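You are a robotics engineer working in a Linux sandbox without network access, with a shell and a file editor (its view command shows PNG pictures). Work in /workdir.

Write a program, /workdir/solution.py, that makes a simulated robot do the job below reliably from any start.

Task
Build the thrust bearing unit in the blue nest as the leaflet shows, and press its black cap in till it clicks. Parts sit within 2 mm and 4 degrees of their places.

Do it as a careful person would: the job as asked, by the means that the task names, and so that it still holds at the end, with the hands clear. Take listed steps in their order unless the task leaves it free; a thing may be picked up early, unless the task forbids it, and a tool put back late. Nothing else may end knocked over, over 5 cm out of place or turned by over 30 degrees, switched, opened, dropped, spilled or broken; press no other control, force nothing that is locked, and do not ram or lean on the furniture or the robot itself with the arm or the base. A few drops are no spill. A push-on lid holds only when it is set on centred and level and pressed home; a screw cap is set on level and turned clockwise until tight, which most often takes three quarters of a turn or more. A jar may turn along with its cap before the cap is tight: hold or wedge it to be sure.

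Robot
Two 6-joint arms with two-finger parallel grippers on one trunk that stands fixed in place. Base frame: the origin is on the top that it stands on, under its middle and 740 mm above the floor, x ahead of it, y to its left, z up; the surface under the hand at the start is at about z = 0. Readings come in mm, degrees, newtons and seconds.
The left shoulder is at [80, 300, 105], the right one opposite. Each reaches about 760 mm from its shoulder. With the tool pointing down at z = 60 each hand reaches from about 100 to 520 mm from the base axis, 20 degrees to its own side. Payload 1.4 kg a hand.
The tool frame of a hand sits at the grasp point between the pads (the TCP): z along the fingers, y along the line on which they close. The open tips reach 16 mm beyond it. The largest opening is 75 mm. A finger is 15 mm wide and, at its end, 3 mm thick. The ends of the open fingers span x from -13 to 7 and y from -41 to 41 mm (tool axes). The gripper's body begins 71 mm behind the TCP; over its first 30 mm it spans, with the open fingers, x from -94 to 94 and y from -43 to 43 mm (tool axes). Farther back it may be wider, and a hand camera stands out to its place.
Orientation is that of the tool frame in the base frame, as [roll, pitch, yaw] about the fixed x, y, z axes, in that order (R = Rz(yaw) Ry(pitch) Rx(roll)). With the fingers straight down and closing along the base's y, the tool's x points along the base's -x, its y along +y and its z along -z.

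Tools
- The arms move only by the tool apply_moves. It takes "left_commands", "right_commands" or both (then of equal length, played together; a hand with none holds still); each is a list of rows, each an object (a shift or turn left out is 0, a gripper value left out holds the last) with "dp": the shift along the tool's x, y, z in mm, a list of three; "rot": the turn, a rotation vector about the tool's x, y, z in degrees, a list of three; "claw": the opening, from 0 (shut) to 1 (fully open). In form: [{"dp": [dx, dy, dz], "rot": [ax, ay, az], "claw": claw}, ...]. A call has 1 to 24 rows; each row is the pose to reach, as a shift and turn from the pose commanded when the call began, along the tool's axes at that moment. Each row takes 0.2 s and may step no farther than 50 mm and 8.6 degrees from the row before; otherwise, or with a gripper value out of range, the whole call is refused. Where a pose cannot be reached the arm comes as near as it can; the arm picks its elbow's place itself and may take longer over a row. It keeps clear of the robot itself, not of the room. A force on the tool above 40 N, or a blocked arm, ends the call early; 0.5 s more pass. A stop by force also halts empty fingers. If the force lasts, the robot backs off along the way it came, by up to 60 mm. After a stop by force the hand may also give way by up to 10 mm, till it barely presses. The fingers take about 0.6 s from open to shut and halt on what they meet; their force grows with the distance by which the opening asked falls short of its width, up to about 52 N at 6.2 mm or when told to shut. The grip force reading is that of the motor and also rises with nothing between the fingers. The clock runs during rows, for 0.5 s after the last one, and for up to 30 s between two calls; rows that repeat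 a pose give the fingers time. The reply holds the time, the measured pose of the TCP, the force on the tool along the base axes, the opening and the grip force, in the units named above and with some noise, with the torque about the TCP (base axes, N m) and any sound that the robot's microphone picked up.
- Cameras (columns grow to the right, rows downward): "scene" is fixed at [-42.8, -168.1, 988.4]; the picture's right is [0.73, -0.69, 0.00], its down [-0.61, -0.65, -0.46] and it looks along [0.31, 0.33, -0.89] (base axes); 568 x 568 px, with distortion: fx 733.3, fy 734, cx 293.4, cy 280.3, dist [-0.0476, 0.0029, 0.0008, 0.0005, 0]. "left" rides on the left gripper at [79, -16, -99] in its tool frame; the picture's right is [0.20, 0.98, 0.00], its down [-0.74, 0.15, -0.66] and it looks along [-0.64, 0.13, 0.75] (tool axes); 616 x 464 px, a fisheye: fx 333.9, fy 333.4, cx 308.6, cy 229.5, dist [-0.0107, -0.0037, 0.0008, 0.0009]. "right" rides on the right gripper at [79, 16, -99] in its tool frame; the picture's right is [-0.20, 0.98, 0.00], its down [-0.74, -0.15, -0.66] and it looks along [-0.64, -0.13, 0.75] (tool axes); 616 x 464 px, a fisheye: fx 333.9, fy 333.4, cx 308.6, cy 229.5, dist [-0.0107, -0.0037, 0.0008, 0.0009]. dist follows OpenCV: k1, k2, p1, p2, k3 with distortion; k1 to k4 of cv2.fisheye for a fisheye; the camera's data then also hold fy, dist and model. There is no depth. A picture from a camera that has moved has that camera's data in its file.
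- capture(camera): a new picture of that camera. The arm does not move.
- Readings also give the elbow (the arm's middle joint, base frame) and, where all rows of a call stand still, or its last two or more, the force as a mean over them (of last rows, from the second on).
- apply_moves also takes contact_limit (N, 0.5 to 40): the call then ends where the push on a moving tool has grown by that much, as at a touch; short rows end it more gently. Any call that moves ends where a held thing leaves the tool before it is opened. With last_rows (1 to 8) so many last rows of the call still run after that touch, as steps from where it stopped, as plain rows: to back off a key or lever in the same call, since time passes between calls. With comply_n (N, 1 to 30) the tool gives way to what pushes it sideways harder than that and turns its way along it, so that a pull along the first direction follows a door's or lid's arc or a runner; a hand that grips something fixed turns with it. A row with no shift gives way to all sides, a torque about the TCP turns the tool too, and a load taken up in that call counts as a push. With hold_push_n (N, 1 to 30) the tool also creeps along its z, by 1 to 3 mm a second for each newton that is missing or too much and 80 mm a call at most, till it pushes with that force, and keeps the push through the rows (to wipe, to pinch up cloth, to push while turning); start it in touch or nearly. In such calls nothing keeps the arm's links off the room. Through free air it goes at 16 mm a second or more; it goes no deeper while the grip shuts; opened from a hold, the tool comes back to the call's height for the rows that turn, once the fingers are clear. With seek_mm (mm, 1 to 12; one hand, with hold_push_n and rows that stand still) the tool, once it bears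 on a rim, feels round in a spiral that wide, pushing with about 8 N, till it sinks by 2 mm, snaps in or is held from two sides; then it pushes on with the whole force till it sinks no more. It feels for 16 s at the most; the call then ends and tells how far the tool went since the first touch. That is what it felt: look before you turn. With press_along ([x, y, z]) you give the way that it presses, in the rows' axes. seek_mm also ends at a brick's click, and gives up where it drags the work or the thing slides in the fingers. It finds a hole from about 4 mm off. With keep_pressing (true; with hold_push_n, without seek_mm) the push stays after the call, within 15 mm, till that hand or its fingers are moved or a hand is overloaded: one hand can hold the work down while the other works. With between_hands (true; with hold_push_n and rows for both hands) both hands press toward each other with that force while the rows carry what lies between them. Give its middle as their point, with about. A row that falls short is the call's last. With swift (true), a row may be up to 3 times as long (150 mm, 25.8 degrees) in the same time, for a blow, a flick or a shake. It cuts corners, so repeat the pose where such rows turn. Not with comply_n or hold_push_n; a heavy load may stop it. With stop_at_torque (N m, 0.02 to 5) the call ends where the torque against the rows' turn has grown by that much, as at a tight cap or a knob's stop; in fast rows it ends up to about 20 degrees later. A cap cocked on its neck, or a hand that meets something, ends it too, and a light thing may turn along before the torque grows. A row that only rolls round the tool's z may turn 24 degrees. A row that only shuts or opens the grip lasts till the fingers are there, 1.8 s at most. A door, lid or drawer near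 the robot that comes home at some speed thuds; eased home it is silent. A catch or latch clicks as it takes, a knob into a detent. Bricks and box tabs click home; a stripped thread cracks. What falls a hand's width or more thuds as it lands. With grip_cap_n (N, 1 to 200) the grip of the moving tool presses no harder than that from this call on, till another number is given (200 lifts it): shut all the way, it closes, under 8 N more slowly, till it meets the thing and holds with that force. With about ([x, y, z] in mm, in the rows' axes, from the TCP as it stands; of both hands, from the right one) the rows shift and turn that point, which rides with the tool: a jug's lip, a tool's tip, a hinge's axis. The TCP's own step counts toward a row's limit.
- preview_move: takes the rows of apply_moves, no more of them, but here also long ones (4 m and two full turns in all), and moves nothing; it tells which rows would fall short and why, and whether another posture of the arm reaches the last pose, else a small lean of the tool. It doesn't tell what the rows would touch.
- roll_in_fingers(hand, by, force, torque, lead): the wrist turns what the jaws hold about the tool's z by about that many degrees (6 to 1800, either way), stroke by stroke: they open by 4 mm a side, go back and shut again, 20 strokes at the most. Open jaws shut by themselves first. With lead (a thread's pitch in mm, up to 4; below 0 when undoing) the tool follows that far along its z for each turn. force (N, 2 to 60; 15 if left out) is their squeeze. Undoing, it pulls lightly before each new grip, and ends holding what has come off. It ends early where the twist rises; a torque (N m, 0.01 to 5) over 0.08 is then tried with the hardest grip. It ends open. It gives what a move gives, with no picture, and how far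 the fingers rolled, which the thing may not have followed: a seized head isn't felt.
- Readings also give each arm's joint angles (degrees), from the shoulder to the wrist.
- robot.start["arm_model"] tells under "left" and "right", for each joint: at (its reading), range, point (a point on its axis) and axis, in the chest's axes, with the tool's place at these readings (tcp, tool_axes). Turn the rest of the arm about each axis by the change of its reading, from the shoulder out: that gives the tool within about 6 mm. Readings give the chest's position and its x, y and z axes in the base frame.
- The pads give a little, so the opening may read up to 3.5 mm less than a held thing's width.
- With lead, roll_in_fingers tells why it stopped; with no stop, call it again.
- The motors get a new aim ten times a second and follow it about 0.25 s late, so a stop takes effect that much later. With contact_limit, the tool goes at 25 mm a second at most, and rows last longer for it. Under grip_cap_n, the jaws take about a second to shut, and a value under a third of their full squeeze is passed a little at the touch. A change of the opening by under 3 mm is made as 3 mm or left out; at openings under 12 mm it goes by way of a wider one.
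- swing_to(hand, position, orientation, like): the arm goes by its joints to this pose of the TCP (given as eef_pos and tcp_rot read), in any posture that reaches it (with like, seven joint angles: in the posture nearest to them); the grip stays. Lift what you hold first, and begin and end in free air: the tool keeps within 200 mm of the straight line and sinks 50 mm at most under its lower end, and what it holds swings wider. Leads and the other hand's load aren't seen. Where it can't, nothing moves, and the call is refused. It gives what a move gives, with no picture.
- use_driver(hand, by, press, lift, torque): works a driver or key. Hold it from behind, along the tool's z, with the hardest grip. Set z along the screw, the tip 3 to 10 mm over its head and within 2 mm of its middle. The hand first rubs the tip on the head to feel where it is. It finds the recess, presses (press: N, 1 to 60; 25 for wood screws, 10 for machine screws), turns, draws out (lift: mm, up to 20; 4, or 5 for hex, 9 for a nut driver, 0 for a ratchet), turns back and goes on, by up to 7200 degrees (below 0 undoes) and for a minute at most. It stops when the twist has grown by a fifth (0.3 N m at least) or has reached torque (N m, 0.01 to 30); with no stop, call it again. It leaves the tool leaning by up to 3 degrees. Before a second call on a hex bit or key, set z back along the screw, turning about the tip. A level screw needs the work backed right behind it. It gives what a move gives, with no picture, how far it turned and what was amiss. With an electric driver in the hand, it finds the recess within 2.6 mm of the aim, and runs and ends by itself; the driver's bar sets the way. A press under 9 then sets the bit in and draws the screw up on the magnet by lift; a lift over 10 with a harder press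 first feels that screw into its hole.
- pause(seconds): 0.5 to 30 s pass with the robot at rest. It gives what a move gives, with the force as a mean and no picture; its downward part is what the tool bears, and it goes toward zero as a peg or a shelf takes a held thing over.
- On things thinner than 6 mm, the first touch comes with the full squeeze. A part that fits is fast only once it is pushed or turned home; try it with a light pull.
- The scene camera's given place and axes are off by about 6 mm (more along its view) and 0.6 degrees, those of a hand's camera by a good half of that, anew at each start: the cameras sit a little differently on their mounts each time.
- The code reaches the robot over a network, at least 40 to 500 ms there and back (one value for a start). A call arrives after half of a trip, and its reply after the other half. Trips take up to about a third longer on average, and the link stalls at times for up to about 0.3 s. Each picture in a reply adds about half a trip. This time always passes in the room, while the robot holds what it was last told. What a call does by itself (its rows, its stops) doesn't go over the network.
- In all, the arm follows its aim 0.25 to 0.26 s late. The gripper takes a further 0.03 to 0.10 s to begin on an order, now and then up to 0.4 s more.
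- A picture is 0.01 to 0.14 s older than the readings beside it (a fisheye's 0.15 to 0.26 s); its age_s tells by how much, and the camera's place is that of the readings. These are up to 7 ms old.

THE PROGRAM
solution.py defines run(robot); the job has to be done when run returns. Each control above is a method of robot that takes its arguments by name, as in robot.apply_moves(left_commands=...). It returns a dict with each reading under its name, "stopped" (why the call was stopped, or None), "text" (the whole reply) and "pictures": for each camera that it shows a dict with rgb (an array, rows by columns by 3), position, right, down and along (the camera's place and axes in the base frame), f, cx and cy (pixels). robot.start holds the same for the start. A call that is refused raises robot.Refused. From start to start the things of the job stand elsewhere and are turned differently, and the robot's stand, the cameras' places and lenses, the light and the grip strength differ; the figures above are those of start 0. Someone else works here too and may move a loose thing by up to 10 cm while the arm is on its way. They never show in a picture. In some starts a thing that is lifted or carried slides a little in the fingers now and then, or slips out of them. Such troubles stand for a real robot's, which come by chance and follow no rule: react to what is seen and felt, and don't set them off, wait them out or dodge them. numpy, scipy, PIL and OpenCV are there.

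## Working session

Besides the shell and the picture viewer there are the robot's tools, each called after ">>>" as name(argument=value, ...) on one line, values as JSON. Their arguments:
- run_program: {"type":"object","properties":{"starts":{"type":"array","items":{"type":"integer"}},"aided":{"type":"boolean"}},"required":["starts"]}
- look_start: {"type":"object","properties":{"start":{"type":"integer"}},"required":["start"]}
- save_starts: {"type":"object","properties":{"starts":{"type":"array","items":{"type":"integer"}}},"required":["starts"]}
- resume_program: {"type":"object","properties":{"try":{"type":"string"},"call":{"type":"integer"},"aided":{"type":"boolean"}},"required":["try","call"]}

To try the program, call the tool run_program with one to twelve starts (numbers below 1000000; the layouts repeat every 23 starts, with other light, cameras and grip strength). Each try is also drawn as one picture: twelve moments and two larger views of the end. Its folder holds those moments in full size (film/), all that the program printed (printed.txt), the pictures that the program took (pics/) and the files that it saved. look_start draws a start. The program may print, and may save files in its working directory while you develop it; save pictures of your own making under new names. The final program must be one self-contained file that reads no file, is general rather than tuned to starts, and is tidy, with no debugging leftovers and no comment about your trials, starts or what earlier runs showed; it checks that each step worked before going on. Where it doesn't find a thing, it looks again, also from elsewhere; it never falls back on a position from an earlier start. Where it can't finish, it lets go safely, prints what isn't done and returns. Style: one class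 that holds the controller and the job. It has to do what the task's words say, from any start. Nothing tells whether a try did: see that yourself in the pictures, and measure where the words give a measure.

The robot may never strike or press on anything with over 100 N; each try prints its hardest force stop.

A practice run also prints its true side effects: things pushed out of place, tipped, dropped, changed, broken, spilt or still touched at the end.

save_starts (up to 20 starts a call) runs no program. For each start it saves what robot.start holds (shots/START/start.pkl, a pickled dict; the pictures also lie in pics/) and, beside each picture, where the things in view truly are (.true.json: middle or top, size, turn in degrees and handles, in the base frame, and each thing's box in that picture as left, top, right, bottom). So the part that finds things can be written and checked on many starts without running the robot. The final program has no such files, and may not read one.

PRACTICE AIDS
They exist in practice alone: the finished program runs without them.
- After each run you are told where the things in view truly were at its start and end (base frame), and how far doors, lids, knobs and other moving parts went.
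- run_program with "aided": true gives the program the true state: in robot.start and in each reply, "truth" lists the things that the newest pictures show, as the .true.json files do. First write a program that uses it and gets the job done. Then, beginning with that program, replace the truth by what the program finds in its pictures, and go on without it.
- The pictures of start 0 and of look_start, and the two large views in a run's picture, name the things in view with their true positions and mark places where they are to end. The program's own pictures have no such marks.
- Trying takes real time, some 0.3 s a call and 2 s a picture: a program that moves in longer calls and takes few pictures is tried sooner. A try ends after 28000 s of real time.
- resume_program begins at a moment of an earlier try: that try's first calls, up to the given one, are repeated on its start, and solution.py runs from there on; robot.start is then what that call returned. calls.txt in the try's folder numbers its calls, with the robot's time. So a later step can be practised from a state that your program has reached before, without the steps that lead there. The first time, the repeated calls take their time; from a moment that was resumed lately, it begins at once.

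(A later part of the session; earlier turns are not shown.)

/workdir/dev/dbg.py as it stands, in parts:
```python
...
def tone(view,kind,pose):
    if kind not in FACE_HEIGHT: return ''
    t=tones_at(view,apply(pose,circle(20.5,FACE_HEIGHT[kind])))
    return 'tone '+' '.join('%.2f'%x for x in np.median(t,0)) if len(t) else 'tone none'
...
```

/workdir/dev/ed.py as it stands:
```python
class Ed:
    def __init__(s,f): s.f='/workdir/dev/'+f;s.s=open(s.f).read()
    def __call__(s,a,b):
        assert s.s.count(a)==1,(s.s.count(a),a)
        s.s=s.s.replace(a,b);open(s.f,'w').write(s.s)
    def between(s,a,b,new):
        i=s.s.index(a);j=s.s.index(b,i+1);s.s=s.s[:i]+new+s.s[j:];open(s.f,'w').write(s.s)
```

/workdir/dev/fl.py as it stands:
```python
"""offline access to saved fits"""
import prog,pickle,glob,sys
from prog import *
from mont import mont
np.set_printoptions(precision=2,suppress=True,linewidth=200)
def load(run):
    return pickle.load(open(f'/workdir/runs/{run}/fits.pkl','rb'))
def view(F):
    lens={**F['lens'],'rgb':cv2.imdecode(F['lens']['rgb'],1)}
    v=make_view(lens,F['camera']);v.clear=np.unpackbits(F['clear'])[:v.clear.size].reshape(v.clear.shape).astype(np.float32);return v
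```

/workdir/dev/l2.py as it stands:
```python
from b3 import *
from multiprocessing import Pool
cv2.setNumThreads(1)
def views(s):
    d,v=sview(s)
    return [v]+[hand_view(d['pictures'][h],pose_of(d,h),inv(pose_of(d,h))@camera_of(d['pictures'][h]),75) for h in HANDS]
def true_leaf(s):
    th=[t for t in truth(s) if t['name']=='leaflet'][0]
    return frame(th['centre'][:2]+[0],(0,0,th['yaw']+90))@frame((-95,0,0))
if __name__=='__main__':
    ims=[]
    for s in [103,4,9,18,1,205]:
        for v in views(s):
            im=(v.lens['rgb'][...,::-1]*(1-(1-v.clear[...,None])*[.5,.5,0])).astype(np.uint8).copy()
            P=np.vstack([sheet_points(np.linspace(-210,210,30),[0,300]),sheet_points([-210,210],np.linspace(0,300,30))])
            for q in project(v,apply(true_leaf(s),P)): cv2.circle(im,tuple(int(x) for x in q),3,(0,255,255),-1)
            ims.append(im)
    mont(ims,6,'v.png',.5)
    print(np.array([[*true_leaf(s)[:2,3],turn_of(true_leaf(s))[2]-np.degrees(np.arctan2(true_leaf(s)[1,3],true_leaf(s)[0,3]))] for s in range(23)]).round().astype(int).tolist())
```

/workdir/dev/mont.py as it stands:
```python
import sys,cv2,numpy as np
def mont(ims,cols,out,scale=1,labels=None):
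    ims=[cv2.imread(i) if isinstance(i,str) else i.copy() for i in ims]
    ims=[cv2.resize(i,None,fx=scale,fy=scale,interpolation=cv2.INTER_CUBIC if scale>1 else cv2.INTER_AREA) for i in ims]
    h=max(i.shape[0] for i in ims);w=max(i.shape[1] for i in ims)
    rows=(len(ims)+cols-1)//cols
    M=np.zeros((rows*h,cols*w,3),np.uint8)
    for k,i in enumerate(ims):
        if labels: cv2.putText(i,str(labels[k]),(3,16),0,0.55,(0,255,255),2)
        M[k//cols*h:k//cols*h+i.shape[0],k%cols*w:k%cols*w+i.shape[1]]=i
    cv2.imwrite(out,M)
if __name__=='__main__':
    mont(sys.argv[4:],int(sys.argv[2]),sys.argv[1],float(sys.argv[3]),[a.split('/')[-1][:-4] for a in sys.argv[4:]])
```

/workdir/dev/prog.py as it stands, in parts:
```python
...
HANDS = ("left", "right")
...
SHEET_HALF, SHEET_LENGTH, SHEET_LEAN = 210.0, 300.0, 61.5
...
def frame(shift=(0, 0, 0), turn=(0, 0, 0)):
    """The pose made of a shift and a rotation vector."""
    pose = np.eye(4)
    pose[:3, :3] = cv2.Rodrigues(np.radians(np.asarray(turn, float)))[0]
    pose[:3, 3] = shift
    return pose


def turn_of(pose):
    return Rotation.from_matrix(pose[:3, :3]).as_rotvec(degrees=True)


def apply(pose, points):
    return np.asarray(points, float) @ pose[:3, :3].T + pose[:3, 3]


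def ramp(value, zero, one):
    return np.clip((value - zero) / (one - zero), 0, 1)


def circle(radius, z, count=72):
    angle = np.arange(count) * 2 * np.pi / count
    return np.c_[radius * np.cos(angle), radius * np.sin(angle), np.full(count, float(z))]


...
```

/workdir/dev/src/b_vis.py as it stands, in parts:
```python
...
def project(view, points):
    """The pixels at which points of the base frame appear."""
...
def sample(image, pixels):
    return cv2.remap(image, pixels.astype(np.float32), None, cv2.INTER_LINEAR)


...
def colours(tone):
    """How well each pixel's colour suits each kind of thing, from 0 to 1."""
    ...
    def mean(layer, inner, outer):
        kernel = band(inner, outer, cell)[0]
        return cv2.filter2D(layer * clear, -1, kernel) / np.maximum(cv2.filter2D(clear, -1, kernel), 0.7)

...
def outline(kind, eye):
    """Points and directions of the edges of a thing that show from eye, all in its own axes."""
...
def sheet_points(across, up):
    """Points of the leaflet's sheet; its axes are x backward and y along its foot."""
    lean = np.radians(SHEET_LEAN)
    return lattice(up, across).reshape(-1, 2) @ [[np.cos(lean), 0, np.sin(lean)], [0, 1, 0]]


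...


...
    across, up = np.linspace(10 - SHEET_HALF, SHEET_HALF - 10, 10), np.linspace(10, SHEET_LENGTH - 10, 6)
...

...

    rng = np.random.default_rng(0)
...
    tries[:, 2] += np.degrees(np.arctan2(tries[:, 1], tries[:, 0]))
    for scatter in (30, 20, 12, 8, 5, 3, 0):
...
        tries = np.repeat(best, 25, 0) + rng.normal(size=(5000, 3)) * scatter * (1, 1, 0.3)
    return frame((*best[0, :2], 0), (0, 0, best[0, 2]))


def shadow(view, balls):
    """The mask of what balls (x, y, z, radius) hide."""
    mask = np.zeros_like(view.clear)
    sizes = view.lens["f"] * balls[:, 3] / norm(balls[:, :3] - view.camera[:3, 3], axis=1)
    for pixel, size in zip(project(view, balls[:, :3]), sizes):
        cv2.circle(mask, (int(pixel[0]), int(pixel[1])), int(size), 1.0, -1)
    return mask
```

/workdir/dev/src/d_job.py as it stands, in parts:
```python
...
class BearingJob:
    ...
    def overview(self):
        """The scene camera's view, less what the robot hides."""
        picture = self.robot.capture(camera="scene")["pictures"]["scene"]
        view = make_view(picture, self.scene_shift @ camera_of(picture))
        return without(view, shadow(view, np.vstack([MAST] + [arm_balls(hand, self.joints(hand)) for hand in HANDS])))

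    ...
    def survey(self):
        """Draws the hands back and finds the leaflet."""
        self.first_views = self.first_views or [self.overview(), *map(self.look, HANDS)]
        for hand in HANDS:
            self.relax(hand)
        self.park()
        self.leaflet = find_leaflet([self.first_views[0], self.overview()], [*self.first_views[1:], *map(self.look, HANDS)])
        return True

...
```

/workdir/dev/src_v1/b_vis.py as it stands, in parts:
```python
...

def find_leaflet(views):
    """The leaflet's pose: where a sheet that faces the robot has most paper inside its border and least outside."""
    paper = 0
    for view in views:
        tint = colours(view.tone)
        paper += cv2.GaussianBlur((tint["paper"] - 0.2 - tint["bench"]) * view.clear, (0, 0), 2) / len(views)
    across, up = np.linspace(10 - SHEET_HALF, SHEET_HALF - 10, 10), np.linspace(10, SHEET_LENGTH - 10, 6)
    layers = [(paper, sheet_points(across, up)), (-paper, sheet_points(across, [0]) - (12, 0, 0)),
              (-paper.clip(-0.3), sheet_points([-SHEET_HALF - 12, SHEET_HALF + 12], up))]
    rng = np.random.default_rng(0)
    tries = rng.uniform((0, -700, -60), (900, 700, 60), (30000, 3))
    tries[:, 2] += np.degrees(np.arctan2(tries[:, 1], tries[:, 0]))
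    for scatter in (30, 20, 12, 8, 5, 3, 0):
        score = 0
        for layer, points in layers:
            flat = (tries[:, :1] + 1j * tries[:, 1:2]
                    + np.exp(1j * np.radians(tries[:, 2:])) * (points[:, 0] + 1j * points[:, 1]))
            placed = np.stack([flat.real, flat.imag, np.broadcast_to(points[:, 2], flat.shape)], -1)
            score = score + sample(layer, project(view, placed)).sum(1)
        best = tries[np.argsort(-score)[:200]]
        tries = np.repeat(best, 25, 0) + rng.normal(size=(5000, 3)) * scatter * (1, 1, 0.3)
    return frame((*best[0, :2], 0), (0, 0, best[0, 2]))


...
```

```bash
cd /workdir/dev; python3 - <<'E'
from ed import Ed
e=Ed('src/b_vis.py')
if 'def find_leaflet(views)' in e.s:
  e.between("def find_leaflet(views):","def shadow(",'''def paper_in(view):
    """How much each pixel looks like printed paper; below zero for all else, most so for the bench."""
    tint, light = colours(view.tone), view.tone[..., 0]
    detail = cv2.blur(abs(light - cv2.blur(light, (9, 9))) * view.clear, (31, 31))
    printed = ramp(detail / np.maximum(cv2.blur(view.clear, (31, 31)), 0.1), 0.015, 0.045)
    return cv2.GaussianBlur((tint["paper"] * printed - 0.2 - tint["bench"]) * view.clear, (0, 0), 2)


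def find_leaflet(overviews, hand_views):
    """The leaflet's pose: where a sheet has most paper inside its border, least outside, and hides no bare bench."""
    scene, paper = overviews[0], np.mean([paper_in(view) for view in overviews], 0)
    across, up = np.linspace(10 - SHEET_HALF, SHEET_HALF - 10, 10), np.linspace(10, SHEET_LENGTH - 10, 6)
    inside = sheet_points(across, up)
    layers = [(scene, paper, inside), (scene, -paper, sheet_points(across, [0]) - (12, 0, 0)),
              (scene, -paper.clip(-0.3), sheet_points([-SHEET_HALF - 12, SHEET_HALF + 12], up)),
              (scene, -paper.clip(0), sheet_points(across, [SHEET_LENGTH + 40]))]
    for view in hand_views:
        bare = cv2.blur(colours(view.tone)["bench"] * view.clear, (7, 7))
        layers.append((view, -2 * cv2.erode(bare, np.ones((35, 35))), inside))

    def placed(points):
        flat = (points[:, 0] + 1j * points[:, 1]) * np.exp(1j * np.radians(tries[:, 2:])) + tries @ [[1], [1j], [0]]
        return np.stack([flat.real, flat.imag, np.broadcast_to(points[:, 2], flat.shape)], -1)

    rng = np.random.default_rng(0)
    tries = rng.uniform((200, -450, -85), (800, 450, 85), (30000, 3))
    tries[:, 2] += np.degrees(np.arctan2(tries[:, 1], tries[:, 0]))
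    for scatter in (30, 20, 12, 8, 5, 3, 0):
        middle, beside, over, _ = np.moveaxis(placed(sheet_points([0, 1], [150, 151])), 1, 0)
        ray = scene.camera[:3, 3] - middle
        facing = (np.cross(over - middle, beside - middle) * ray).sum(1) / norm(ray, axis=1)
        score = sum(sample(layer, project(view, placed(points))).sum(1) for view, layer, points in layers)
        best = tries[np.argsort(-score * facing.clip(0, 0.75))[:200]]
        tries = np.repeat(best, 25, 0) + rng.normal(size=(5000, 3)) * scatter * (1, 1, 0.3)
    return frame((*best[0, :2], 0), (0, 0, best[0, 2]))


''')
  e=Ed('src/d_job.py')
  e("find_leaflet([self.overview(), self.first_views[0]])","find_leaflet([self.first_views[0], self.overview()], [*self.first_views[1:], *map(self.look, HANDS)])")
E
sh mk.sh; cat > l5.py <<'E'
from l2 import *
def job(s):
    V=views(s);t=time.time();e=inv(true_leaf(s))@find_leaflet(V[:1],V[1:]);return round(norm(e[:2,3])),round(turn_of(e)[2]),s,round(time.time()-t,1)
print(sorted(Pool(2).map(job,S),reverse=True)[:10])
E
OMP_NUM_THREADS=1 python3 l5.py; grep -n -E "TROUBLE|LOCATE|SHOWS|SEARCH" ../runs/018_start80/log.txt | cut -c1-170 | head -40
```

```text
[(43, 0, 80, 0.7), (36, 1, 4, 0.6), (32, -1, 244, 0.6), (29, 4, 241, 0.7), (28, 0, 78, 0.7), (27, -1, 58, 0.8), (26, 3, 209, 0.6), (26, 0, 205, 0.7), (26, -1, 214, 0.6), (25, 0, 256, 0.6)]
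10:SEARCH c13 nest [ 332.5 -265.     0. ]
22:SEARCH c22 cup [ 442. -334.    0.]
25:LOCATE#14 c26 cup ok sup 0.67 at [ 449.8 -338.3   -3.2] tilt [1.1 2.5] tone -0.48 0.99 -0.13 place [ 442. -334.    0.]
44:TROUBLE c55 done=0 stopped in row 6 (right hand): the held thing left the tool; the commanded pose is now the measured one
49:SHOWS#22 c60 0 cup False sup 0.23 [0.2 0.2 0. ] tilt 0.4 tone -0.51 -0.58 0.17
50:LOCATE#23 c60 cup NONE sup 0.36 at [ 405.7 -286.2    3.2] tilt [19.1 -4.4] tone -1.05 0.83 -0.18 place [ 340.9 -231.9   -1.4]
53:LOCATE#24 c64 cup NONE sup 0.32 at [ 414.5 -278.3    3. ] tilt [-11.3  -4.8] tone -0.74 0.59 -0.11 place [ 343.5 -229.2   70.5]
54:TROUBLE c64 done=0 no cup lies where one seemed to be
62:SEARCH c69 cup [ 412.  -287.5    0. ]
65:LOCATE#31 c73 cup ok sup 0.69 at [ 423.6 -290.    -3.2] tilt [1.2 4. ] tone -0.67 1.03 -0.14 place [ 412.  -287.5    0. ]
105:SHOWS#46 c120 0 cup True sup 0.70 [-0.4 -0.1 -1. ] tilt 0.3 tone -0.70 0.99 -0.13
113:SEARCH c125 washer [ 197.5 -170.5   22. ]
116:LOCATE#53 c129 washer ok sup 0.80 at [ 210.6 -162.    24.1] tilt [0.  2.5] tone -0.30 0.03 0.17 place [ 197.5 -170.5   22. ]
135:TROUBLE c160 done=1 stopped in row 7 (right hand): the held thing left the tool; the commanded pose is now the measured one
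141:SHOWS#61 c166 1 washer False sup 0.49 [-0.5  0.1 -2.8] tilt 0.4 tone -0.70 1.01 -0.13
142:LOCATE#62 c166 washer ok sup 0.83 at [ 296.  -198.5   10.3] tilt [0.8 1.9] tone -0.21 0.05 0.16 place [ 339.8 -232.1    0.3]
145:LOCATE#63 c170 washer ok sup 0.76 at [ 298.1 -197.4   12.5] tilt [0.9 3.2] tone -0.14 0.03 0.16 place [ 296.  -198.5   10.3]
154:TROUBLE c178 done=1 the right hand is held off its place
159:LOCATE#67 c184 washer ok sup 0.87 at [ 295.8 -197.9   10.3] tilt [0.6 1.9] tone -0.19 0.05 0.16 place [ 334.8 -223.5   53. ]
168:TROUBLE c192 done=1 the right hand is held off its place
178:SEARCH c199 washer [ 293.5 -196.     0. ]
181:LOCATE#77 c203 washer ok sup 0.76 at [ 298.7 -197.5   12.8] tilt [0.7 3.7] tone -0.10 0.03 0.16 place [ 293.5 -196.     0. ]
190:TROUBLE c211 done=1 the right hand is held off its place
200:SEARCH c218 washer [ 293.5 -196.     0. ]
203:LOCATE#87 c222 washer ok sup 0.75 at [ 298.8 -197.4   12.3] tilt [0.2 3.2] tone -0.10 0.03 0.16 place [ 293.5 -196.     0. ]
212:TROUBLE c230 done=1 the right hand is held off its place
222:SEARCH c237 washer [ 293.5 -196.     0. ]
225:LOCATE#97 c241 washer ok sup 0.78 at [ 298.8 -197.3   12.4] tilt [0.1 3.2] tone -0.13 0.03 0.16 place [ 293.5 -196.     0. ]
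234:TROUBLE c249 done=1 the right hand is held off its place
244:SEARCH c256 washer [ 293.5 -196.     0. ]
247:LOCATE#107 c260 washer ok sup 0.76 at [ 298.8 -197.3   12.3] tilt [0.4 3.2] tone -0.13 0.03 0.16 place [ 293.5 -196.     0. ]
256:TROUBLE c268 done=1 the right hand is held off its place
266:SEARCH c275 washer [ 293.5 -196.     0. ]
269:LOCATE#117 c279 washer ok sup 0.75 at [ 299.2 -197.4   12.3] tilt [0.3 3.2] tone -0.11 0.03 0.16 place [ 293.5 -196.     0. ]
278:TROUBLE c287 done=1 the right hand is held off its place
288:SEARCH c294 washer [ 295. -196.    0.]
291:LOCATE#127 c298 washer ok sup 0.76 at [ 298.9 -197.5   12.3] tilt [0.5 3.1] tone -0.10 0.03 0.16 place [ 295. -196.    0.]
300:TROUBLE c306 done=1 the right hand is held off its place
310:SEARCH c313 washer [ 293.5 -196.     0. ]
313:LOCATE#137 c317 washer ok sup 0.74 at [ 298.8 -197.5   12.7] tilt [0.3 3.1] tone -0.16 0.03 0.16 place [ 293.5 -196.     0. ]
```

```bash
cd /workdir/dev; sed -n 143,155p ../runs/018_start80/log.txt | cut -c1-200; cat > sh.py <<'E'
from fl import *
import dbg
def show(items,cols=3,scale=.8):
    ims=[];lab=[];C={}
    for r,n in items:
        if r not in C: C[r]=load(r)
        F=[f for f in C[r] if f['n']==n][0];v=view(F);im=v.lens['rgb'][...,::-1].astype(np.uint8).copy()
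        if 'pose' in F:
            P,_=outline(F['kind'],(inv(F['pose'])@v.camera)[:3,3])
            for q in project(v,apply(F['pose'],P))[::2]: cv2.circle(im,tuple((q*8).astype(int)),7,(0,0,255),-1,cv2.LINE_AA,3)
        ims.append(im);lab.append(f"{r} #{n} {F['what']} {F['kind']} {F.get('s',0):.2f}")
    mont(ims,cols,'v.png',scale,lab)
if __name__=='__main__':
    it=[]
    for a in sys.argv[1:]:
        r,s,ns=a.split(':');it+=[(f'{r}_start{s}',int(n)) for n in ns.split(',')]
    show(it,min(len(it),3))
E
python3 sh.py 018:80:23,24,63,66 017:7:44; grep -n "cage sup 0.[34]" ../runs/017_start4/log.txt | cut -c1-200;  grep -n "LOCATE" ../runs/017_start4/log.txt ../runs/016_start11/log.txt ../runs/017_start7/log.txt| cut -c1-180
```

```text
PLAN c167 take the washer right [ 298.3 -197.5   37.7] lean 0 0 twist 0 cost 9 strain 0 previews 1
  c168 glide right [ 298.3 -197.5   88. ] by [] strain 0 miss [ 0.4 -1.8  0. ] dq [-0.2  0.2 -0.2  0.3  0.2 -0.3]
LOCATE#63 c170 washer ok sup 0.76 at [ 298.1 -197.4   12.5] tilt [0.9 3.2] tone -0.14 0.03 0.16 place [ 296.  -198.5   10.3]
PLAN c171 take the washer right [ 300.6 -195.5   28.1] lean -2 0 twist 0 cost 69 strain 1 previews 1
  c172 glide right [ 300.6 -195.5   71.1] by [] strain 0 miss [-1.6 -1.2 -1.2] dq [-0.1  0.   0.3  0.1 -0.   0.1]
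    fit#64 c174 washer sup 0.76 at [ 298.5 -197.1   13.5] tilt [0.5 3.6] d [-0.2 -0.4  1. ] [-0.   0.5 -0. ]
  c175 glide right [ 300.9 -195.1   52.9] by [] strain 0 miss [0.8 0.5 1.2] dq [ 0.2 -0.  -0.3  0.2  0.2  0.1]
    fit#65 c176 washer sup 0.78 at [ 298.6 -196.1   13.6] tilt [0.2 3.5] d [ 0.7 -0.8  0.2] [-0.3  0.2 -0. ]
  c177 FORCE [0.2, 2.7, 12.9] [301.0, -194.0, 49.3] [-176.7, -1.2, -156.6]
  c177 glide right [ 300.9 -194.1   31. ] by [] strain 0 miss [ 0.1  0.1 18.3] dq [ 0.1 -1.6 -2.5  3.8  0.2  0.2]
    fit#66 c178 washer sup 0.77 at [ 298.6 -194.6   13.5] tilt [0.3 3.2] d [ 1.  -1.1 -0.1] [-0.1 -0.2 -0. ]
TROUBLE c178 done=1 the right hand is held off its place
  c179 glide right [ 301.  -194.    88.1] by [] strain 0 miss [ 1.8 -0.3 -0.1] dq [-0.2  0.1 -0.2 -0.2  0.  -0.1]
129:    fit#60 c125 cage sup 0.42 at [584.8 302.1   2.1] tilt [-19.8  -7.9] d [ 4.8 -1.   5.7] [-0. -0. -0.]
131:    fit#61 c127 cage sup 0.39 at [587.6 304.3   4.6] tilt [-19.7  -7.7] d [ 4.2 -0.7  1.1] [-0.1  0.2 -0. ]
../runs/017_start4/log.txt:28:LOCATE#16 c30 cup ok sup 0.84 at [141.4 -34.8   4.2] tilt [0.8 2.9] tone -0.63 1.12 -0.15 place [158.5 -43.    0. ]
../runs/017_start4/log.txt:73:LOCATE#35 c70 washer ok sup 0.86 at [428.8 218.4  20.5] tilt [-0.6  1.6] tone -0.11 0.05 0.17 place [428.5 216.5  22. ]
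../runs/017_start4/log.txt:126:LOCATE#59 c121 cage ok sup 0.58 at [583.  300.4  -5. ] tilt [-19.7  -7.9] tone -0.42 0.35 0.19 place [598.  303.5   0. ]
../runs/017_start4/log.txt:151:LOCATE#72 c146 cage ok sup 0.77 at [562.9 295.   24.3] tilt [-1.   1.5] tone -0.28 0.38 0.18 place [563.5 297.5  22. ]
../runs/017_start4/log.txt:198:LOCATE#92 c192 washer ok sup 0.81 at [496.5 256.7  22.4] tilt [-0.9  1.8] tone -0.14 0.06 0.17 place [496. 257.  22.]
../runs/017_start4/log.txt:245:LOCATE#112 c236 cap ok sup 0.73 at [336.1 113.8   0.2] tilt [0.7 1.7] tone -1.17 0.02 0.17 place [350.5 119.    0. ]
../runs/016_start11/log.txt:25:LOCATE#14 c26 cup ok sup 0.66 at [ 449.7 -338.7   -3. ] tilt [1.4 1.2] tone -0.50 1.00 -0.12 place [ 443.5 -334.     0. ]
../runs/016_start11/log.txt:72:LOCATE#34 c69 washer ok sup 0.83 at [ 210.4 -162.5   22.5] tilt [-0.5  1.6] tone -0.28 0.05 0.16 place [ 223.  -167.5    0. ]
../runs/016_start11/log.txt:127:LOCATE#58 c120 cage ok sup 0.69 at [133.3 -29.1  28.4] tilt [0.5 1.9] tone -0.34 0.48 0.18 place [127.  -35.5  22. ]
../runs/016_start11/log.txt:181:LOCATE#81 c171 washer ok sup 0.83 at [172.5 -95.8  24.6] tilt [-0.6  1.6] tone -0.24 0.05 0.18 place [ 181.  -101.5    0. ]
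../runs/016_start11/log.txt:205:LOCATE#89 c195 washer NONE sup 0.65 at [ 331.1 -229.5   30.2] tilt [-12.5  15.4] tone -0.51 0.56 0.10 place [ 340.5 -231.9    0.4]
../runs/016_start11/log.txt:209:LOCATE#91 c199 washer ok sup 0.82 at [ 214.6 -108.     9.6] tilt [0.4 2.4] tone -0.19 0.06 0.17 place [ 254.1 -125.    53.1]
../runs/016_start11/log.txt:236:LOCATE#100 c246 washer ok sup 0.77 at [ 283.9 -158.9   -5.4] tilt [-1.1  3.3] tone -0.18 0.05 0.15 place [ 340.9 -232.3    0.7]
../runs/016_start11/log.txt:240:LOCATE#102 c250 washer ok sup 0.79 at [ 285.6 -157.7   -6.3] tilt [0.6 3.5] tone -0.19 0.05 0.15 place [ 328.4 -205.4   54. ]
../runs/016_start11/log.txt:299:LOCATE#129 c326 cap ok sup 0.75 at [ 633.7 -340.8   -2.8] tilt [1.6 2.7] tone -0.66 0.02 0.16 place [ 634. -340.    0.]
../runs/017_start7/log.txt:25:LOCATE#14 c26 cup ok sup 0.81 at [177.8 -67.5  -0. ] tilt [-0.5 -2.4] tone -0.50 1.08 -0.14 place [179.5 -70.    0. ]
../runs/017_start7/log.txt:79:LOCATE#37 c87 washer ok sup 0.74 at [144.7  51.   20.2] tilt [-0.5  2.4] tone 0.34 0.02 0.18 place [143.5  68.   22. ]
../runs/017_start7/log.txt:98:LOCATE#44 c106 washer ok sup 0.55 at [ 276.8 -176.3   39.3] tilt [-0.8  3.5] tone -0.64 0.03 0.17 place [ 282.7 -108.7    2.2]
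../runs/017_start7/log.txt:102:LOCATE#46 c110 washer ok sup 0.74 at [146.   52.3  20.8] tilt [-0.   1.3] tone 0.25 0.02 0.18 place [144.7  53.6  32.7]
../runs/017_start7/log.txt:149:LOCATE#66 c153 cage ok sup 0.78 at [214.6 193.3  21.9] tilt [-0.7  0.8] tone -0.14 0.42 0.19 place [212.5 201.5  22. ]
../runs/017_start7/log.txt:173:LOCATE#74 c179 cage NONE sup 0.57 at [272.9 -97.1  42.9] tilt [-20.   10.9] tone -0.92 0.89 -0.08 place [ 283.3 -108.8    2.9]
../runs/017_start7/log.txt:177:LOCATE#76 c183 cage ok sup 0.72 at [249.6 139.3   5.7] tilt [11.  -6.9] tone -0.27 0.38 0.18 place [268.3  82.1  57.3]
../runs/017_start7/log.txt:228:LOCATE#98 c232 washer ok sup 0.75 at [180.9 121.7  20.2] tilt [-0.3  1.2] tone 0.23 0.03 0.18 place [178. 134.  22.]
../runs/017_start7/log.txt:277:LOCATE#119 c274 cap ok sup 0.68 at [ 289.4 -182.9   -0.9] tilt [-0.3 -1.3] tone -0.93 0.01 0.19 place [ 287.5 -188.5    0. ]
```

View /workdir/dev/v.png

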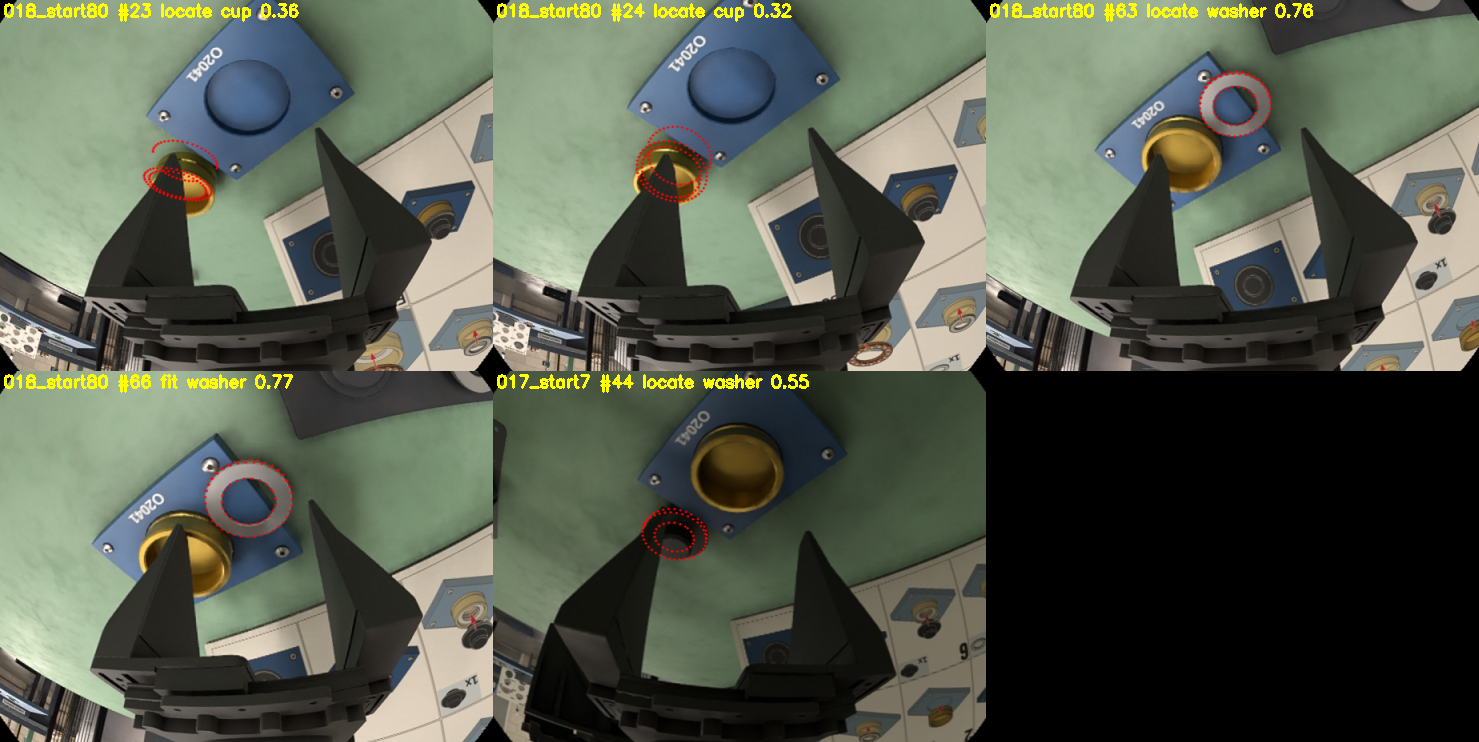

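```bash
cd /workdir/dev; grep -h "LOCATE.*washer ok" ../runs/01[678]*/log.txt | sed 's/.*sup \([0-9.]*\).*tone \([-0-9. ]*\) place.*/\2 sup \1/' | sort -n | head -5; echo; grep -h "SHOWS.*washer True" ../runs/01[678]*/log.txt | sed 's/.* \([13]\) washer.*sup \([0-9.]*\).*tone \([-0-9. ]*\).*/\3 L\1 sup \2/' | sort -n | head -5; echo; grep -h "LOCATE.*cap ok\|SHOWS.*cap True" ../runs/01[678]*/log.txt | sed 's/.*sup \([0-9.]*\).*tone \([-0-9. ]*\).*/\2 sup \1/' | sort -n | tail -5; echo; grep -H "SHOWS.*False" ../runs/01[678]*/log.txt | awk '$7>0.42' | cut -c9-150; python3 st.py 017 018 | grep -E "^shows|^locate"
```

```text
-0.64 0.03 0.17 sup 0.55
-0.30 0.03 0.17 sup 0.80
-0.29 0.05 0.18 sup 0.81
-0.29 0.06 0.19 sup 0.81
-0.28 0.05 0.16 sup 0.83

-0.65 0.42 0.09 L1 sup 0.81
-0.60 0.05 0.17 L3 sup 0.79
-0.57 0.47 0.09 L1 sup 0.86
-0.56 0.43 0.09 L1 sup 0.83
-0.51 0.50 0.05 L1 sup 0.83

-0.60 0.02 0.16  sup 0.72
-0.43 0.01 0.17  sup 0.69
-0.42 0.02 0.18  sup 0.71
-0.35 0.02 0.17  sup 0.68
-0.33 0.05 0.17  sup 0.56

016_start11/log.txt:SHOWS#88 c195 3 washer False sup 0.69 [-0.7  0.2 -4.1] tilt 1.7 tone -0.37 0.54 0.15
016_start11/log.txt:SHOWS#99 c246 3 washer False sup 0.52 [ 0.4 -0.5  1.7] tilt 0.6 tone -0.57 0.96 0.09
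016_start18/log.txt:SHOWS#103 c257 4 cap False sup 0.51 [-0.7 -0.2 -2.6] tilt 1.3 tone 0.25 0.04 0.16
016_start9/log.txt:SHOWS#61 c143 2 cage False sup 0.84 [-1.   0.  -3.7] tilt 0.5 tone -0.32 0.26 0.14
017_start7/log.txt:SHOWS#73 c179 2 cage False sup 0.81 [-1.  -0.5 -4.7] tilt 0.7 tone -0.31 0.50 0.07
018_start80/log.txt:SHOWS#61 c166 1 washer False sup 0.49 [-0.5  0.1 -2.8] tilt 0.4 tone -0.70 1.01 -0.13
locate cage NONE sup n 1 | 0.57(017:7#74) | med 0.57 | 0.57(017:7#74)
locate cage ok sup n 24 | 0.58(017:4#59) 0.66(018:27#70) | med 0.75 | 0.82(017:17#54) 0.90(017:3#53)
locate cap NONE sup n 8 | 0.00(018:16#235) 0.00(018:41#114) | med 0.35 | 0.40(018:48#116) 0.54(018:16#400)
locate cap ok sup n 28 | 0.56(018:16#370) 0.64(017:15#94) | med 0.73 | 0.79(018:22#116) 0.79(018:48#174)
locate cup NONE sup n 2 | 0.32(018:80#24) 0.36(018:80#23) | med 0.36 | 0.32(018:80#24) 0.36(018:80#23)
locate cup ok sup n 24 | 0.62(018:41#15) 0.63(018:21#14) | med 0.80 | 0.87(017:8#15) 0.88(018:29#15)
locate tilt n 144 | 0.22(018:16#14) 0.22(018:74#90) | med 2.28 | 27.38(017:5#86) 27.58(017:5#85)
locate washer ok sup n 68 | 0.55(017:7#44) 0.69(018:41#35) | med 0.80 | 0.89(017:2#36) 0.91(017:2#79)
locate z n 144 | -5.00(017:4#59) -4.70(017:15#15) | med 19.80 | 29.30(018:48#174) 39.30(017:7#44)
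shows 0 False sup n 1 | 0.23(018:80#22) | med 0.23 | 0.23(018:80#22)
shows 0 True sup n 24 | 0.55(018:41#28) 0.59(017:7#45) | med 0.71 | 0.76(018:29#27) 0.77(018:74#25)
shows 0 True z n 24 | -1.20(018:16#28) -1.10(017:17#27) | med -0.80 | -0.40(018:20#27) -0.10(018:41#28)
shows 1 False sup n 2 | 0.20(017:7#43) 0.49(018:80#61) | med 0.49 | 0.20(017:7#43) 0.49(018:80#61)
shows 1 True pale n 23 | 0.05(018:41#51) 0.07(017:7#75) | med 0.15 | 0.17(017:0#53) 0.17(017:14#54)
shows 1 True sup n 23 | 0.80(017:7#59) 0.80(018:21#46) | med 0.87 | 0.91(017:5#49) 0.91(018:74#45)
shows 1 True z n 23 | -1.60(018:21#46) -1.10(018:27#53) | med -0.70 | -0.30(018:29#47) -0.20(017:2#51)
shows 2 False sup n 1 | 0.81(017:7#73) | med 0.81 | 0.81(017:7#73)
shows 2 True sup n 23 | 0.58(017:0#74) 0.61(018:20#69) | med 0.68 | 0.81(017:6#70) 0.91(018:41#79)
shows 2 True z n 23 | -1.70(017:4#85) -1.40(018:27#83) | med -0.40 | 0.10(017:5#69) 0.20(018:74#63)
shows 3 False sup n 2 | 0.28(018:22#84) 0.32(017:5#84) | med 0.32 | 0.28(018:22#84) 0.32(017:5#84)
shows 3 True sup n 22 | 0.78(018:27#111) 0.79(017:4#105) | med 0.92 | 0.96(018:29#89) 0.97(018:20#89)
shows 3 True z n 22 | -1.40(017:7#112) -0.90(017:15#87) | med -0.50 | 0.00(018:41#99) 0.10(017:14#98)
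shows 4 False sup n 3 | 0.37(018:41#113) 0.38(018:48#173) | med 0.38 | 0.38(018:48#173) 0.40(018:16#376)
shows 4 True light n 42 | -1.31(017:4#131) -1.30(017:4#128) | med -0.95 | -0.81(018:48#191) -0.79(017:12#119)
shows 4 True sup n 42 | 0.53(018:29#110) 0.61(017:3#103) | med 0.68 | 0.75(018:10#116) 0.77(018:20#112)
shows 4 True z n 42 | -1.80(017:14#123) -1.80(017:5#124) | med -1.20 | 0.40(017:14#120) 1.20(018:29#110)
shows tilt n 134 | 0.00(017:12#76) 0.00(017:3#83) | med 0.50 | 1.30(017:3#103) 3.00(018:29#110)
shows xy n 134 | 0.00(017:0#94) 0.00(017:4#105) | med 0.36 | 0.81(017:14#76) 0.86(018:48#188)
```

```bash
cd /workdir/dev; grep -H "LOCATE.*cap ok" ../runs/01[678]*/log.txt | grep "tone -0.[345]" | cut -c9-170; grep -E "LOCATE.*cap|SEARCH.*cap|TROUBLE|SHOWS.*cap|REL.*cap" ../runs/018_start48/log.txt | cut -c1-170; python3 sh.py 018:16:370,400 018:29:110 018:48:116,174 018:41:114
```

```text
018_start16/log.txt:LOCATE#370 c938 cap ok sup 0.56 at [274.2 104.3  21.3] tilt [ 3.3 -1. ] tone -0.33 0.05 0.17 place [235.  74.   0.]
018_start41/log.txt:LOCATE#115 c283 cap ok sup 0.68 at [ 503.6 -239.7    4.6] tilt [-2.4 -3.3] tone -0.35 0.02 0.17 place [ 490.3 -245.    25.6]
018_start48/log.txt:LOCATE#135 c298 cap ok sup 0.71 at [ 628.8 -455.9   13.2] tilt [-2.4  1.8] tone -0.42 0.02 0.18 place [ 527.5 -469.     0. ]
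018_start48/log.txt:LOCATE#155 c339 cap ok sup 0.69 at [ 625.7 -454.6   10.4] tilt [-2.6  1.5] tone -0.43 0.01 0.17 place [ 527.5 -469.     0. ]
SEARCH c243 cap [ 532. -463.    0.]
LOCATE#108 c247 cap ok sup 0.73 at [ 532.4 -477.1    3.5] tilt [-2.4  1.7] tone -0.61 0.01 0.18 place [ 532. -463.    0.]
TROUBLE c251 done=4 the cap is not where it was expected
SEARCH c258 cap [ 628.  -434.5    0. ]
LOCATE#116 c262 cap NONE sup 0.40 at [ 665.9 -460.8   37.3] tilt [1.4 1. ] tone -1.25 0.03 0.16 place [ 628.  -434.5    0. ]
TROUBLE c262 done=4 no cap lies where one seemed to be
SEARCH c294 cap [ 527.5 -469.     0. ]
LOCATE#135 c298 cap ok sup 0.71 at [ 628.8 -455.9   13.2] tilt [-2.4  1.8] tone -0.42 0.02 0.18 place [ 527.5 -469.     0. ]
TROUBLE c302 done=4 the cap is not where it was expected
SEARCH c335 cap [ 527.5 -469.     0. ]
LOCATE#155 c339 cap ok sup 0.69 at [ 625.7 -454.6   10.4] tilt [-2.6  1.5] tone -0.43 0.01 0.17 place [ 527.5 -469.     0. ]
REL c371 cap before [2.4 1.6 5. ] [ 2.9 -4.3  0.1] [0.9, 0.9, -0.2]
REL c372 cap down [7.  2.1 2.1] [ 2.9 -3.6  0.1] [-6.4, -1.9, 11.9]
SHOWS#173 c378 4 cap False sup 0.38 [-0.8 -0.6 -1.1] tilt 2.6 tone -0.75 0.01 0.18
LOCATE#174 c378 cap ok sup 0.79 at [ 348.9 -215.1   29.3] tilt [-18.8 -17. ] tone -0.80 0.01 0.18 place [ 345.7 -220.8    0.9]
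LOCATE#175 c382 cap ok sup 0.78 at [ 347.2 -216.3   26.7] tilt [-18.7 -16.6] tone -0.82 0.01 0.18 place [ 348.9 -215.1   29.3]
REL c407 cap before [ 1.7 -0.2  4.7] [-0.2 -3.8  0.2] [-0.2, 0.3, -0.7]
REL c408 cap down [ -2.6   0.9 -11.5] [-0.2 -0.8  0.5] [-1.8, 0.0, 3.9]
SHOWS#188 c415 4 cap True sup 0.64 [-0.7 -0.5 -0.6] tilt 0.8 tone -0.83 0.01 0.18
SHOWS#191 c435 4 cap True sup 0.70 [-0.5 -0.2 -1.4] tilt 0.6 tone -0.81 0.01 0.18
```

View /workdir/dev/v.png

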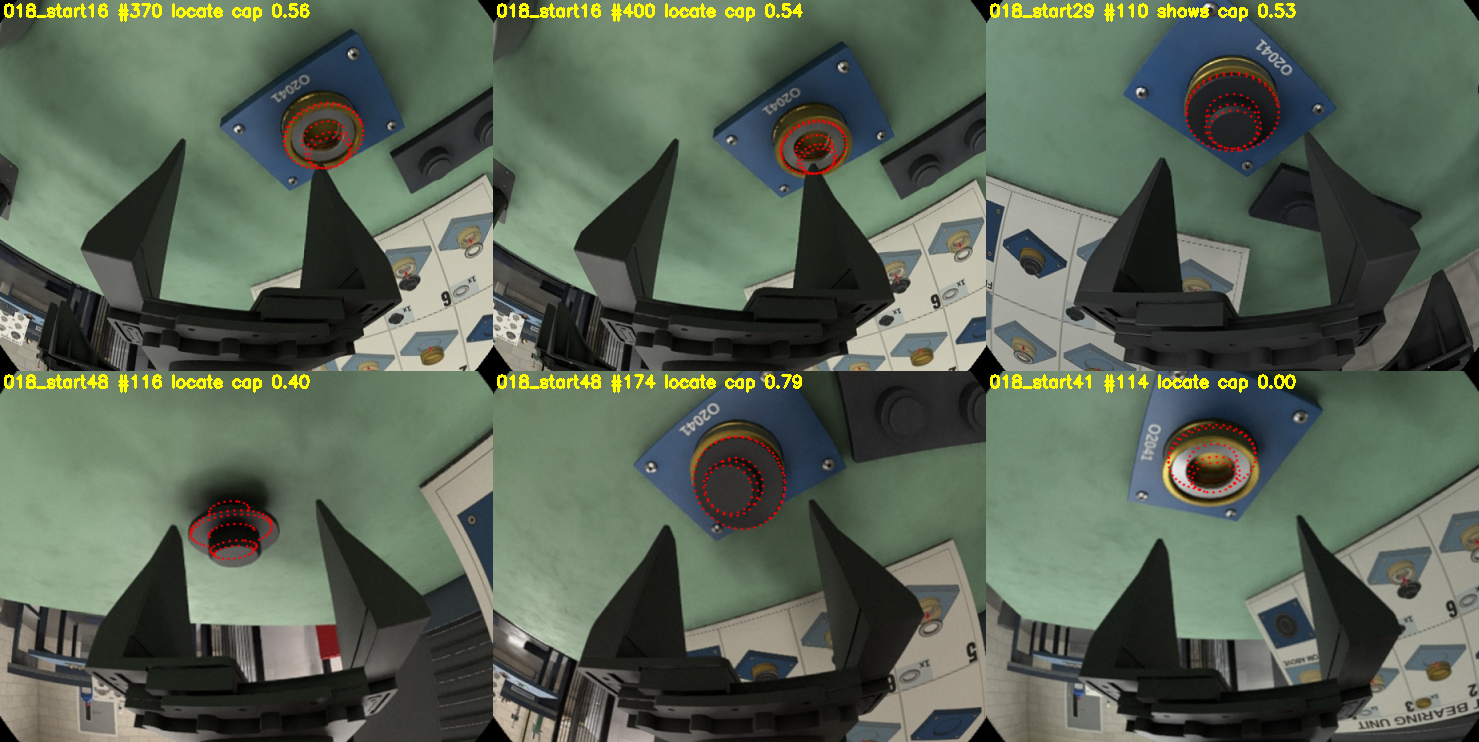

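```bash
cd /workdir/dev; awk '/LOCATE#155/,/SHOWS#173/' ../runs/018_start48/log.txt | cut -c1-190; awk '/REL.*cap before/,0' ../runs/018_start29/log.txt | cut -c1-170 | head -24
```

```text
LOCATE#155 c339 cap ok sup 0.69 at [ 625.7 -454.6   10.4] tilt [-2.6  1.5] tone -0.43 0.01 0.17 place [ 527.5 -469.     0. ]
PLAN c340 take the cap right [ 619.1 -452.2   47.8] lean 35 32 twist 0 cost 76 strain 0 previews 1
  c341 glide right [ 619.1 -452.2   82.8] by [] strain 0 miss [ -1.1  -1.5 -12.2] dq [-0.2  1.   0.4 -0.3 -0.  -0.2]
    fit#156 c343 cap sup 0.75 at [ 630.  -447.5   11.2] tilt [-3.4  1.1] d [ 2.3 -8.   0.8] [-0.8  0.2 -0. ]
  c344 glide right [ 622.9 -445.5   72.1] by [] strain 0 miss [ -0.7  -0.7 -13.9] dq [-0.1  1.3  0.2 -0.3  0.1 -0.1]
    fit#157 c345 cap sup 0.75 at [ 629.3 -445.6   12.6] tilt [-3.8  1.1] d [ 1.8 -0.8  1.5] [-0.4  0.2 -0. ]
  c346 glide right [ 621.9 -443.6   51.5] by [] strain 0 miss [ 0.4 -1.2 -2.6] dq [-0.1  0.4 -0.2 -0.1 -0.1 -0.2]
    fit#158 c347 cap sup 0.71 at [ 631.3 -445.3   12.5] tilt [-3.9  1.3] d [-1.1 -1.7 -0.3] [0.  0.2 0. ]
  c350 settle 3 calls miss [ 0.5 -0.2 -0.4] rot [-1.1 -0.1  0.1]
    fit#159 c351 cap sup 0.69 at [ 630.9 -446.8   12. ] tilt [-3.9  0.8] d [-0.8  1.3 -0.4] [-0.3 -0.3  0. ]
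  c352 jaws (0,) 30.4 57.9 moved [ 0.3 -0.   0. ]
  c353 glide right [ 624.  -443.7   59.2] by [] strain 0 miss [0.6 0.2 3.8] dq [ 0.  -0.2 -0.4  0.3  0.   0. ]
  c354 glide right [ 623.4 -445.    90.3] by [] strain 0 miss [ 0.7 -0.1  8.9] dq [ 0.  -0.8 -0.1 -0.  -0.  -0. ]
    fit#160 c355 cap sup 0.29 at [ 632.2 -447.1   59.5] tilt [-8.6  2.6] d [-0.2 -0.  -2.5] [-0.5 -4.1 -0. ]
    fit#161 c355 cap sup 0.71 at [ 631.8 -447.2   52.7] tilt [-3.2  1. ] d [-3.8 -0.2 -5. ] [-0.3  1.7  0. ]
  HELD cap [-1.1 -0.2 -9.3] [-0.3  1.7  0. ] tip 30.3
PLAN c356 put the cap in as it is held right [ 334.9 -222.5   76.1] lean 39  twist  cost 31 strain 0 previews 1
  c357 glide right [ 334.9 -222.5   97.1] by [] strain 0 miss [ 0.9 -0.6  3.6] dq [-0.3 -0.8  0.1 -0.3  0.   0.9]
    fit#162 c359 cap sup 0.71 at [ 346.3 -221.5   54.8] tilt [-6.1 -0.7] d [ 0.1 -0.1 -0.1] [-0.1  0.2 -0. ]
  HELD cap [ 0.1 -0.1 -0.1] [-0.1  0.2 -0. ] tip 30.4
    fit#163 c359 nest sup 0.59 at [ 342.9 -223.7    7.5] tilt [-4.5  1.1] d [-0.1  3.7  6.8] [-0.3  1.3 -0.9]
  c360 glide right [ 330.6 -223.9   87. ] by [] strain 0 miss [-0.1 -0.5  2. ] dq [-0.  -0.3 -0.2  0.4  0.1  0. ]
    fit#164 c361 cap sup 0.72 at [ 341.9 -223.2   43.1] tilt [-7.6  0.4] d [-0.  -0.   0.1] [-0.1 -0.1  0. ]
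  HELD cap [-0.  -0.   0.1] [-0.1 -0.1  0. ] tip 30.3
    fit#165 c361 nest sup 0.73 at [ 346.5 -219.4    9.2] tilt [-4.2  1.5] d [ 0.7 -5.6  1.5] [ 0.5  0.1 -1.1]
  c365 settle 4 calls miss [-0.2 -0.4 -1.4] rot [-1.  -1.1  0.7]
    fit#166 c366 cap sup 0.71 at [ 345.5 -217.9   41.5] tilt [-7.8 -0.9] d [-0.4  0.   0.2] [-0.  -0.1  0. ]
  HELD cap [-0.4  0.   0.2] [-0.  -0.1  0. ] tip 30.2
    fit#167 c366 nest sup 0.79 at [ 346.2 -219.5    8.4] tilt [-4.3  2. ] d [ 0.2  0.3 -0.7] [ 0.2  0.4 -0.4]
  c367 settle 1 calls miss [-0.1 -0.2 -0.7] rot [-1.5 -1.2  1. ]
    fit#168 c368 cap sup 0.72 at [ 345.6 -217.2   41.3] tilt [-7.7 -1. ] d [ 0.1 -0.  -0.1] [0.  0.1 0. ]
  HELD cap [ 0.1 -0.  -0.1] [0.  0.1 0. ] tip 30.2
    fit#169 c368 nest sup 0.80 at [ 346.3 -219.     7.8] tilt [-4.4  2.4] d [ 0.3 -0.4 -0.6] [ 0.2  0.4 -0.2]
  c370 settle 2 calls miss [-0.  -0.1  0.2] rot [-2.2 -1.3  1.5]
    fit#170 c371 cap sup 0.75 at [ 345.6 -215.8   41.6] tilt [-7.8 -1.4] d [-0.  0.  0.] [ 0. -0.  0.]
  HELD cap [-0.  0.  0.] [ 0. -0.  0.] tip 30.2
    fit#171 c371 nest sup 0.80 at [ 346.3 -219.5    7.7] tilt [-4.5  2.5] d [-0.3  0.3 -0.2] [-0.   0.2 -0.2]
REL c371 cap before [2.4 1.6 5. ] [ 2.9 -4.3  0.1] [0.9, 0.9, -0.2]
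  c372 FORCE [-6.4, -1.9, 11.9] [339.5, -216.7, 84.8] [-179.6, 40.9, -163.6]
REL c372 cap down [7.  2.1 2.1] [ 2.9 -3.6  0.1] [-6.4, -1.9, 11.9]
  c373 jaws (38.2,) 38.3 0.4 moved [ 1.6 -0.5  2.4]
  c374 jaws (75.0,) 75.0 0.1 moved [0.3 0.  0.3]
PLAN c375 get at the nest right [ 344.8 -217.4   46.2] lean 8  twist  cost 0 strain 0 previews 1
  c376 glide right [ 344.8 -217.4   88.8] by [] strain 0 miss [ 0.2 -0.   0.3] dq [-0.  -0.1 -0.  -0.  -0.1 -0.3]
    fit#172 c378 nest sup 0.77 at [ 345.7 -220.3    0.9] tilt [-3.9  1.2] d [ 0.3  1.2 -6.7] [-0.4 -1.4  2. ]
SHOWS#173 c378 4 cap False sup 0.38 [-0.8 -0.6 -1.1] tilt 2.6 tone -0.75 0.01 0.18
REL c232 cap before [ 0.7 -0.3  3.8] [ 0.2 -2.2 -0.2] [1.2, -0.1, 0.5]
REL c233 cap down [-1.1  0.1 -7.4] [ 0.3 -0.8 -0.2] [-1.6, -0.9, 2.5]
  c234 jaws (38.8,) 38.8 0.1 moved [ 0.1 -0.1  0.9]
  c235 glide right [282.   59.4  88.6] by [] strain 0 miss [0.3 0.3 0.7] dq [-0.  -0.1  0.  -0.1  0.  -0. ]
  c236 jaws (75.0,) 74.5 0.0 moved [-0.2  0.2 -0.1]
PLAN c237 get at the nest right [283.9  61.3  42.8] lean 6  twist  cost 0 strain 0 previews 1
  c238 glide right [283.9  61.3  88.6] by [] strain 0 miss [-0.1  0.6  1.6] dq [ 0.1  0.  -0.4  0.3  0.1  0.2]
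    fit#109 c240 nest sup 0.80 at [285.1  61.2   3.6] tilt [-1.9 -1.4] d [ 0.1 -0.6 -0.6] [ 0.1 -0.   0. ]
SHOWS#110 c240 4 cap True sup 0.53 [0.5 0.  1.2] tilt 3.0 tone -0.96 -0.00 0.19
  c241 glide right [ 230.  -298.4  125. ] by [] strain 0 miss [-0.5 -0.4  1.9] dq [-0.1 -0.8  0.   0.  -0.  -0.2]
PLAN c243 get at the nest left [284.3  49.8  39.1] lean 3  twist  cost 0 strain 0 previews 1
  c244 glide left [284.3  49.8  88.3] by [] strain 0 miss [-1.5 -0.7  0.1] dq [-0.2 -0.1  0.1  0.   0.1 -0.1]
    fit#111 c246 nest sup 0.96 at [283.6  52.2   0.7] tilt [ 0.2 -1.4] d [ 0.2 -0.5  0.2] [-0.   0.1  0.1]
PLAN c247 press the cap left [287.6  46.1  77.3] lean 7  twist  cost 0 strain 0 previews 1
  c248 jaws (0,) 0.0 41.5 moved [-0.1 -0.2 -0.1]
  c249 glide left [287.6  46.1  77.3] by [] strain 0 miss [ 0.3 -0.3 -4. ] dq [ 0.   0.8 -0.2  0.   0.  -0.1]
  c250 settle 1 calls miss [ 0.2 -0.1 -0.9] rot [ 0.1  0.3 -0.2]
  c252 FORCE [0.9, -0.1, 11.1] [286.6, 47.1, 67.8] [179.2, 5.0, 132.1]
PUSH c253 15 False [ 0.7  0.2 51.6]
  c254 FORCE [-0.6, 0.0, 16.1] [286.3, 47.6, 67.0] [179.2, 4.8, 132.2]
PUSH c255 20 False [ 0.5  0.4 51.7]
  c256 FORCE [1.8, -1.4, 20.2] [286.3, 48.1, 66.7] [179.2, 4.6, 132.2]
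PUSH c257 25 False [ 0.2  0.1 51.7]
   !call 258 apply_moves None ['heard: snap']
```

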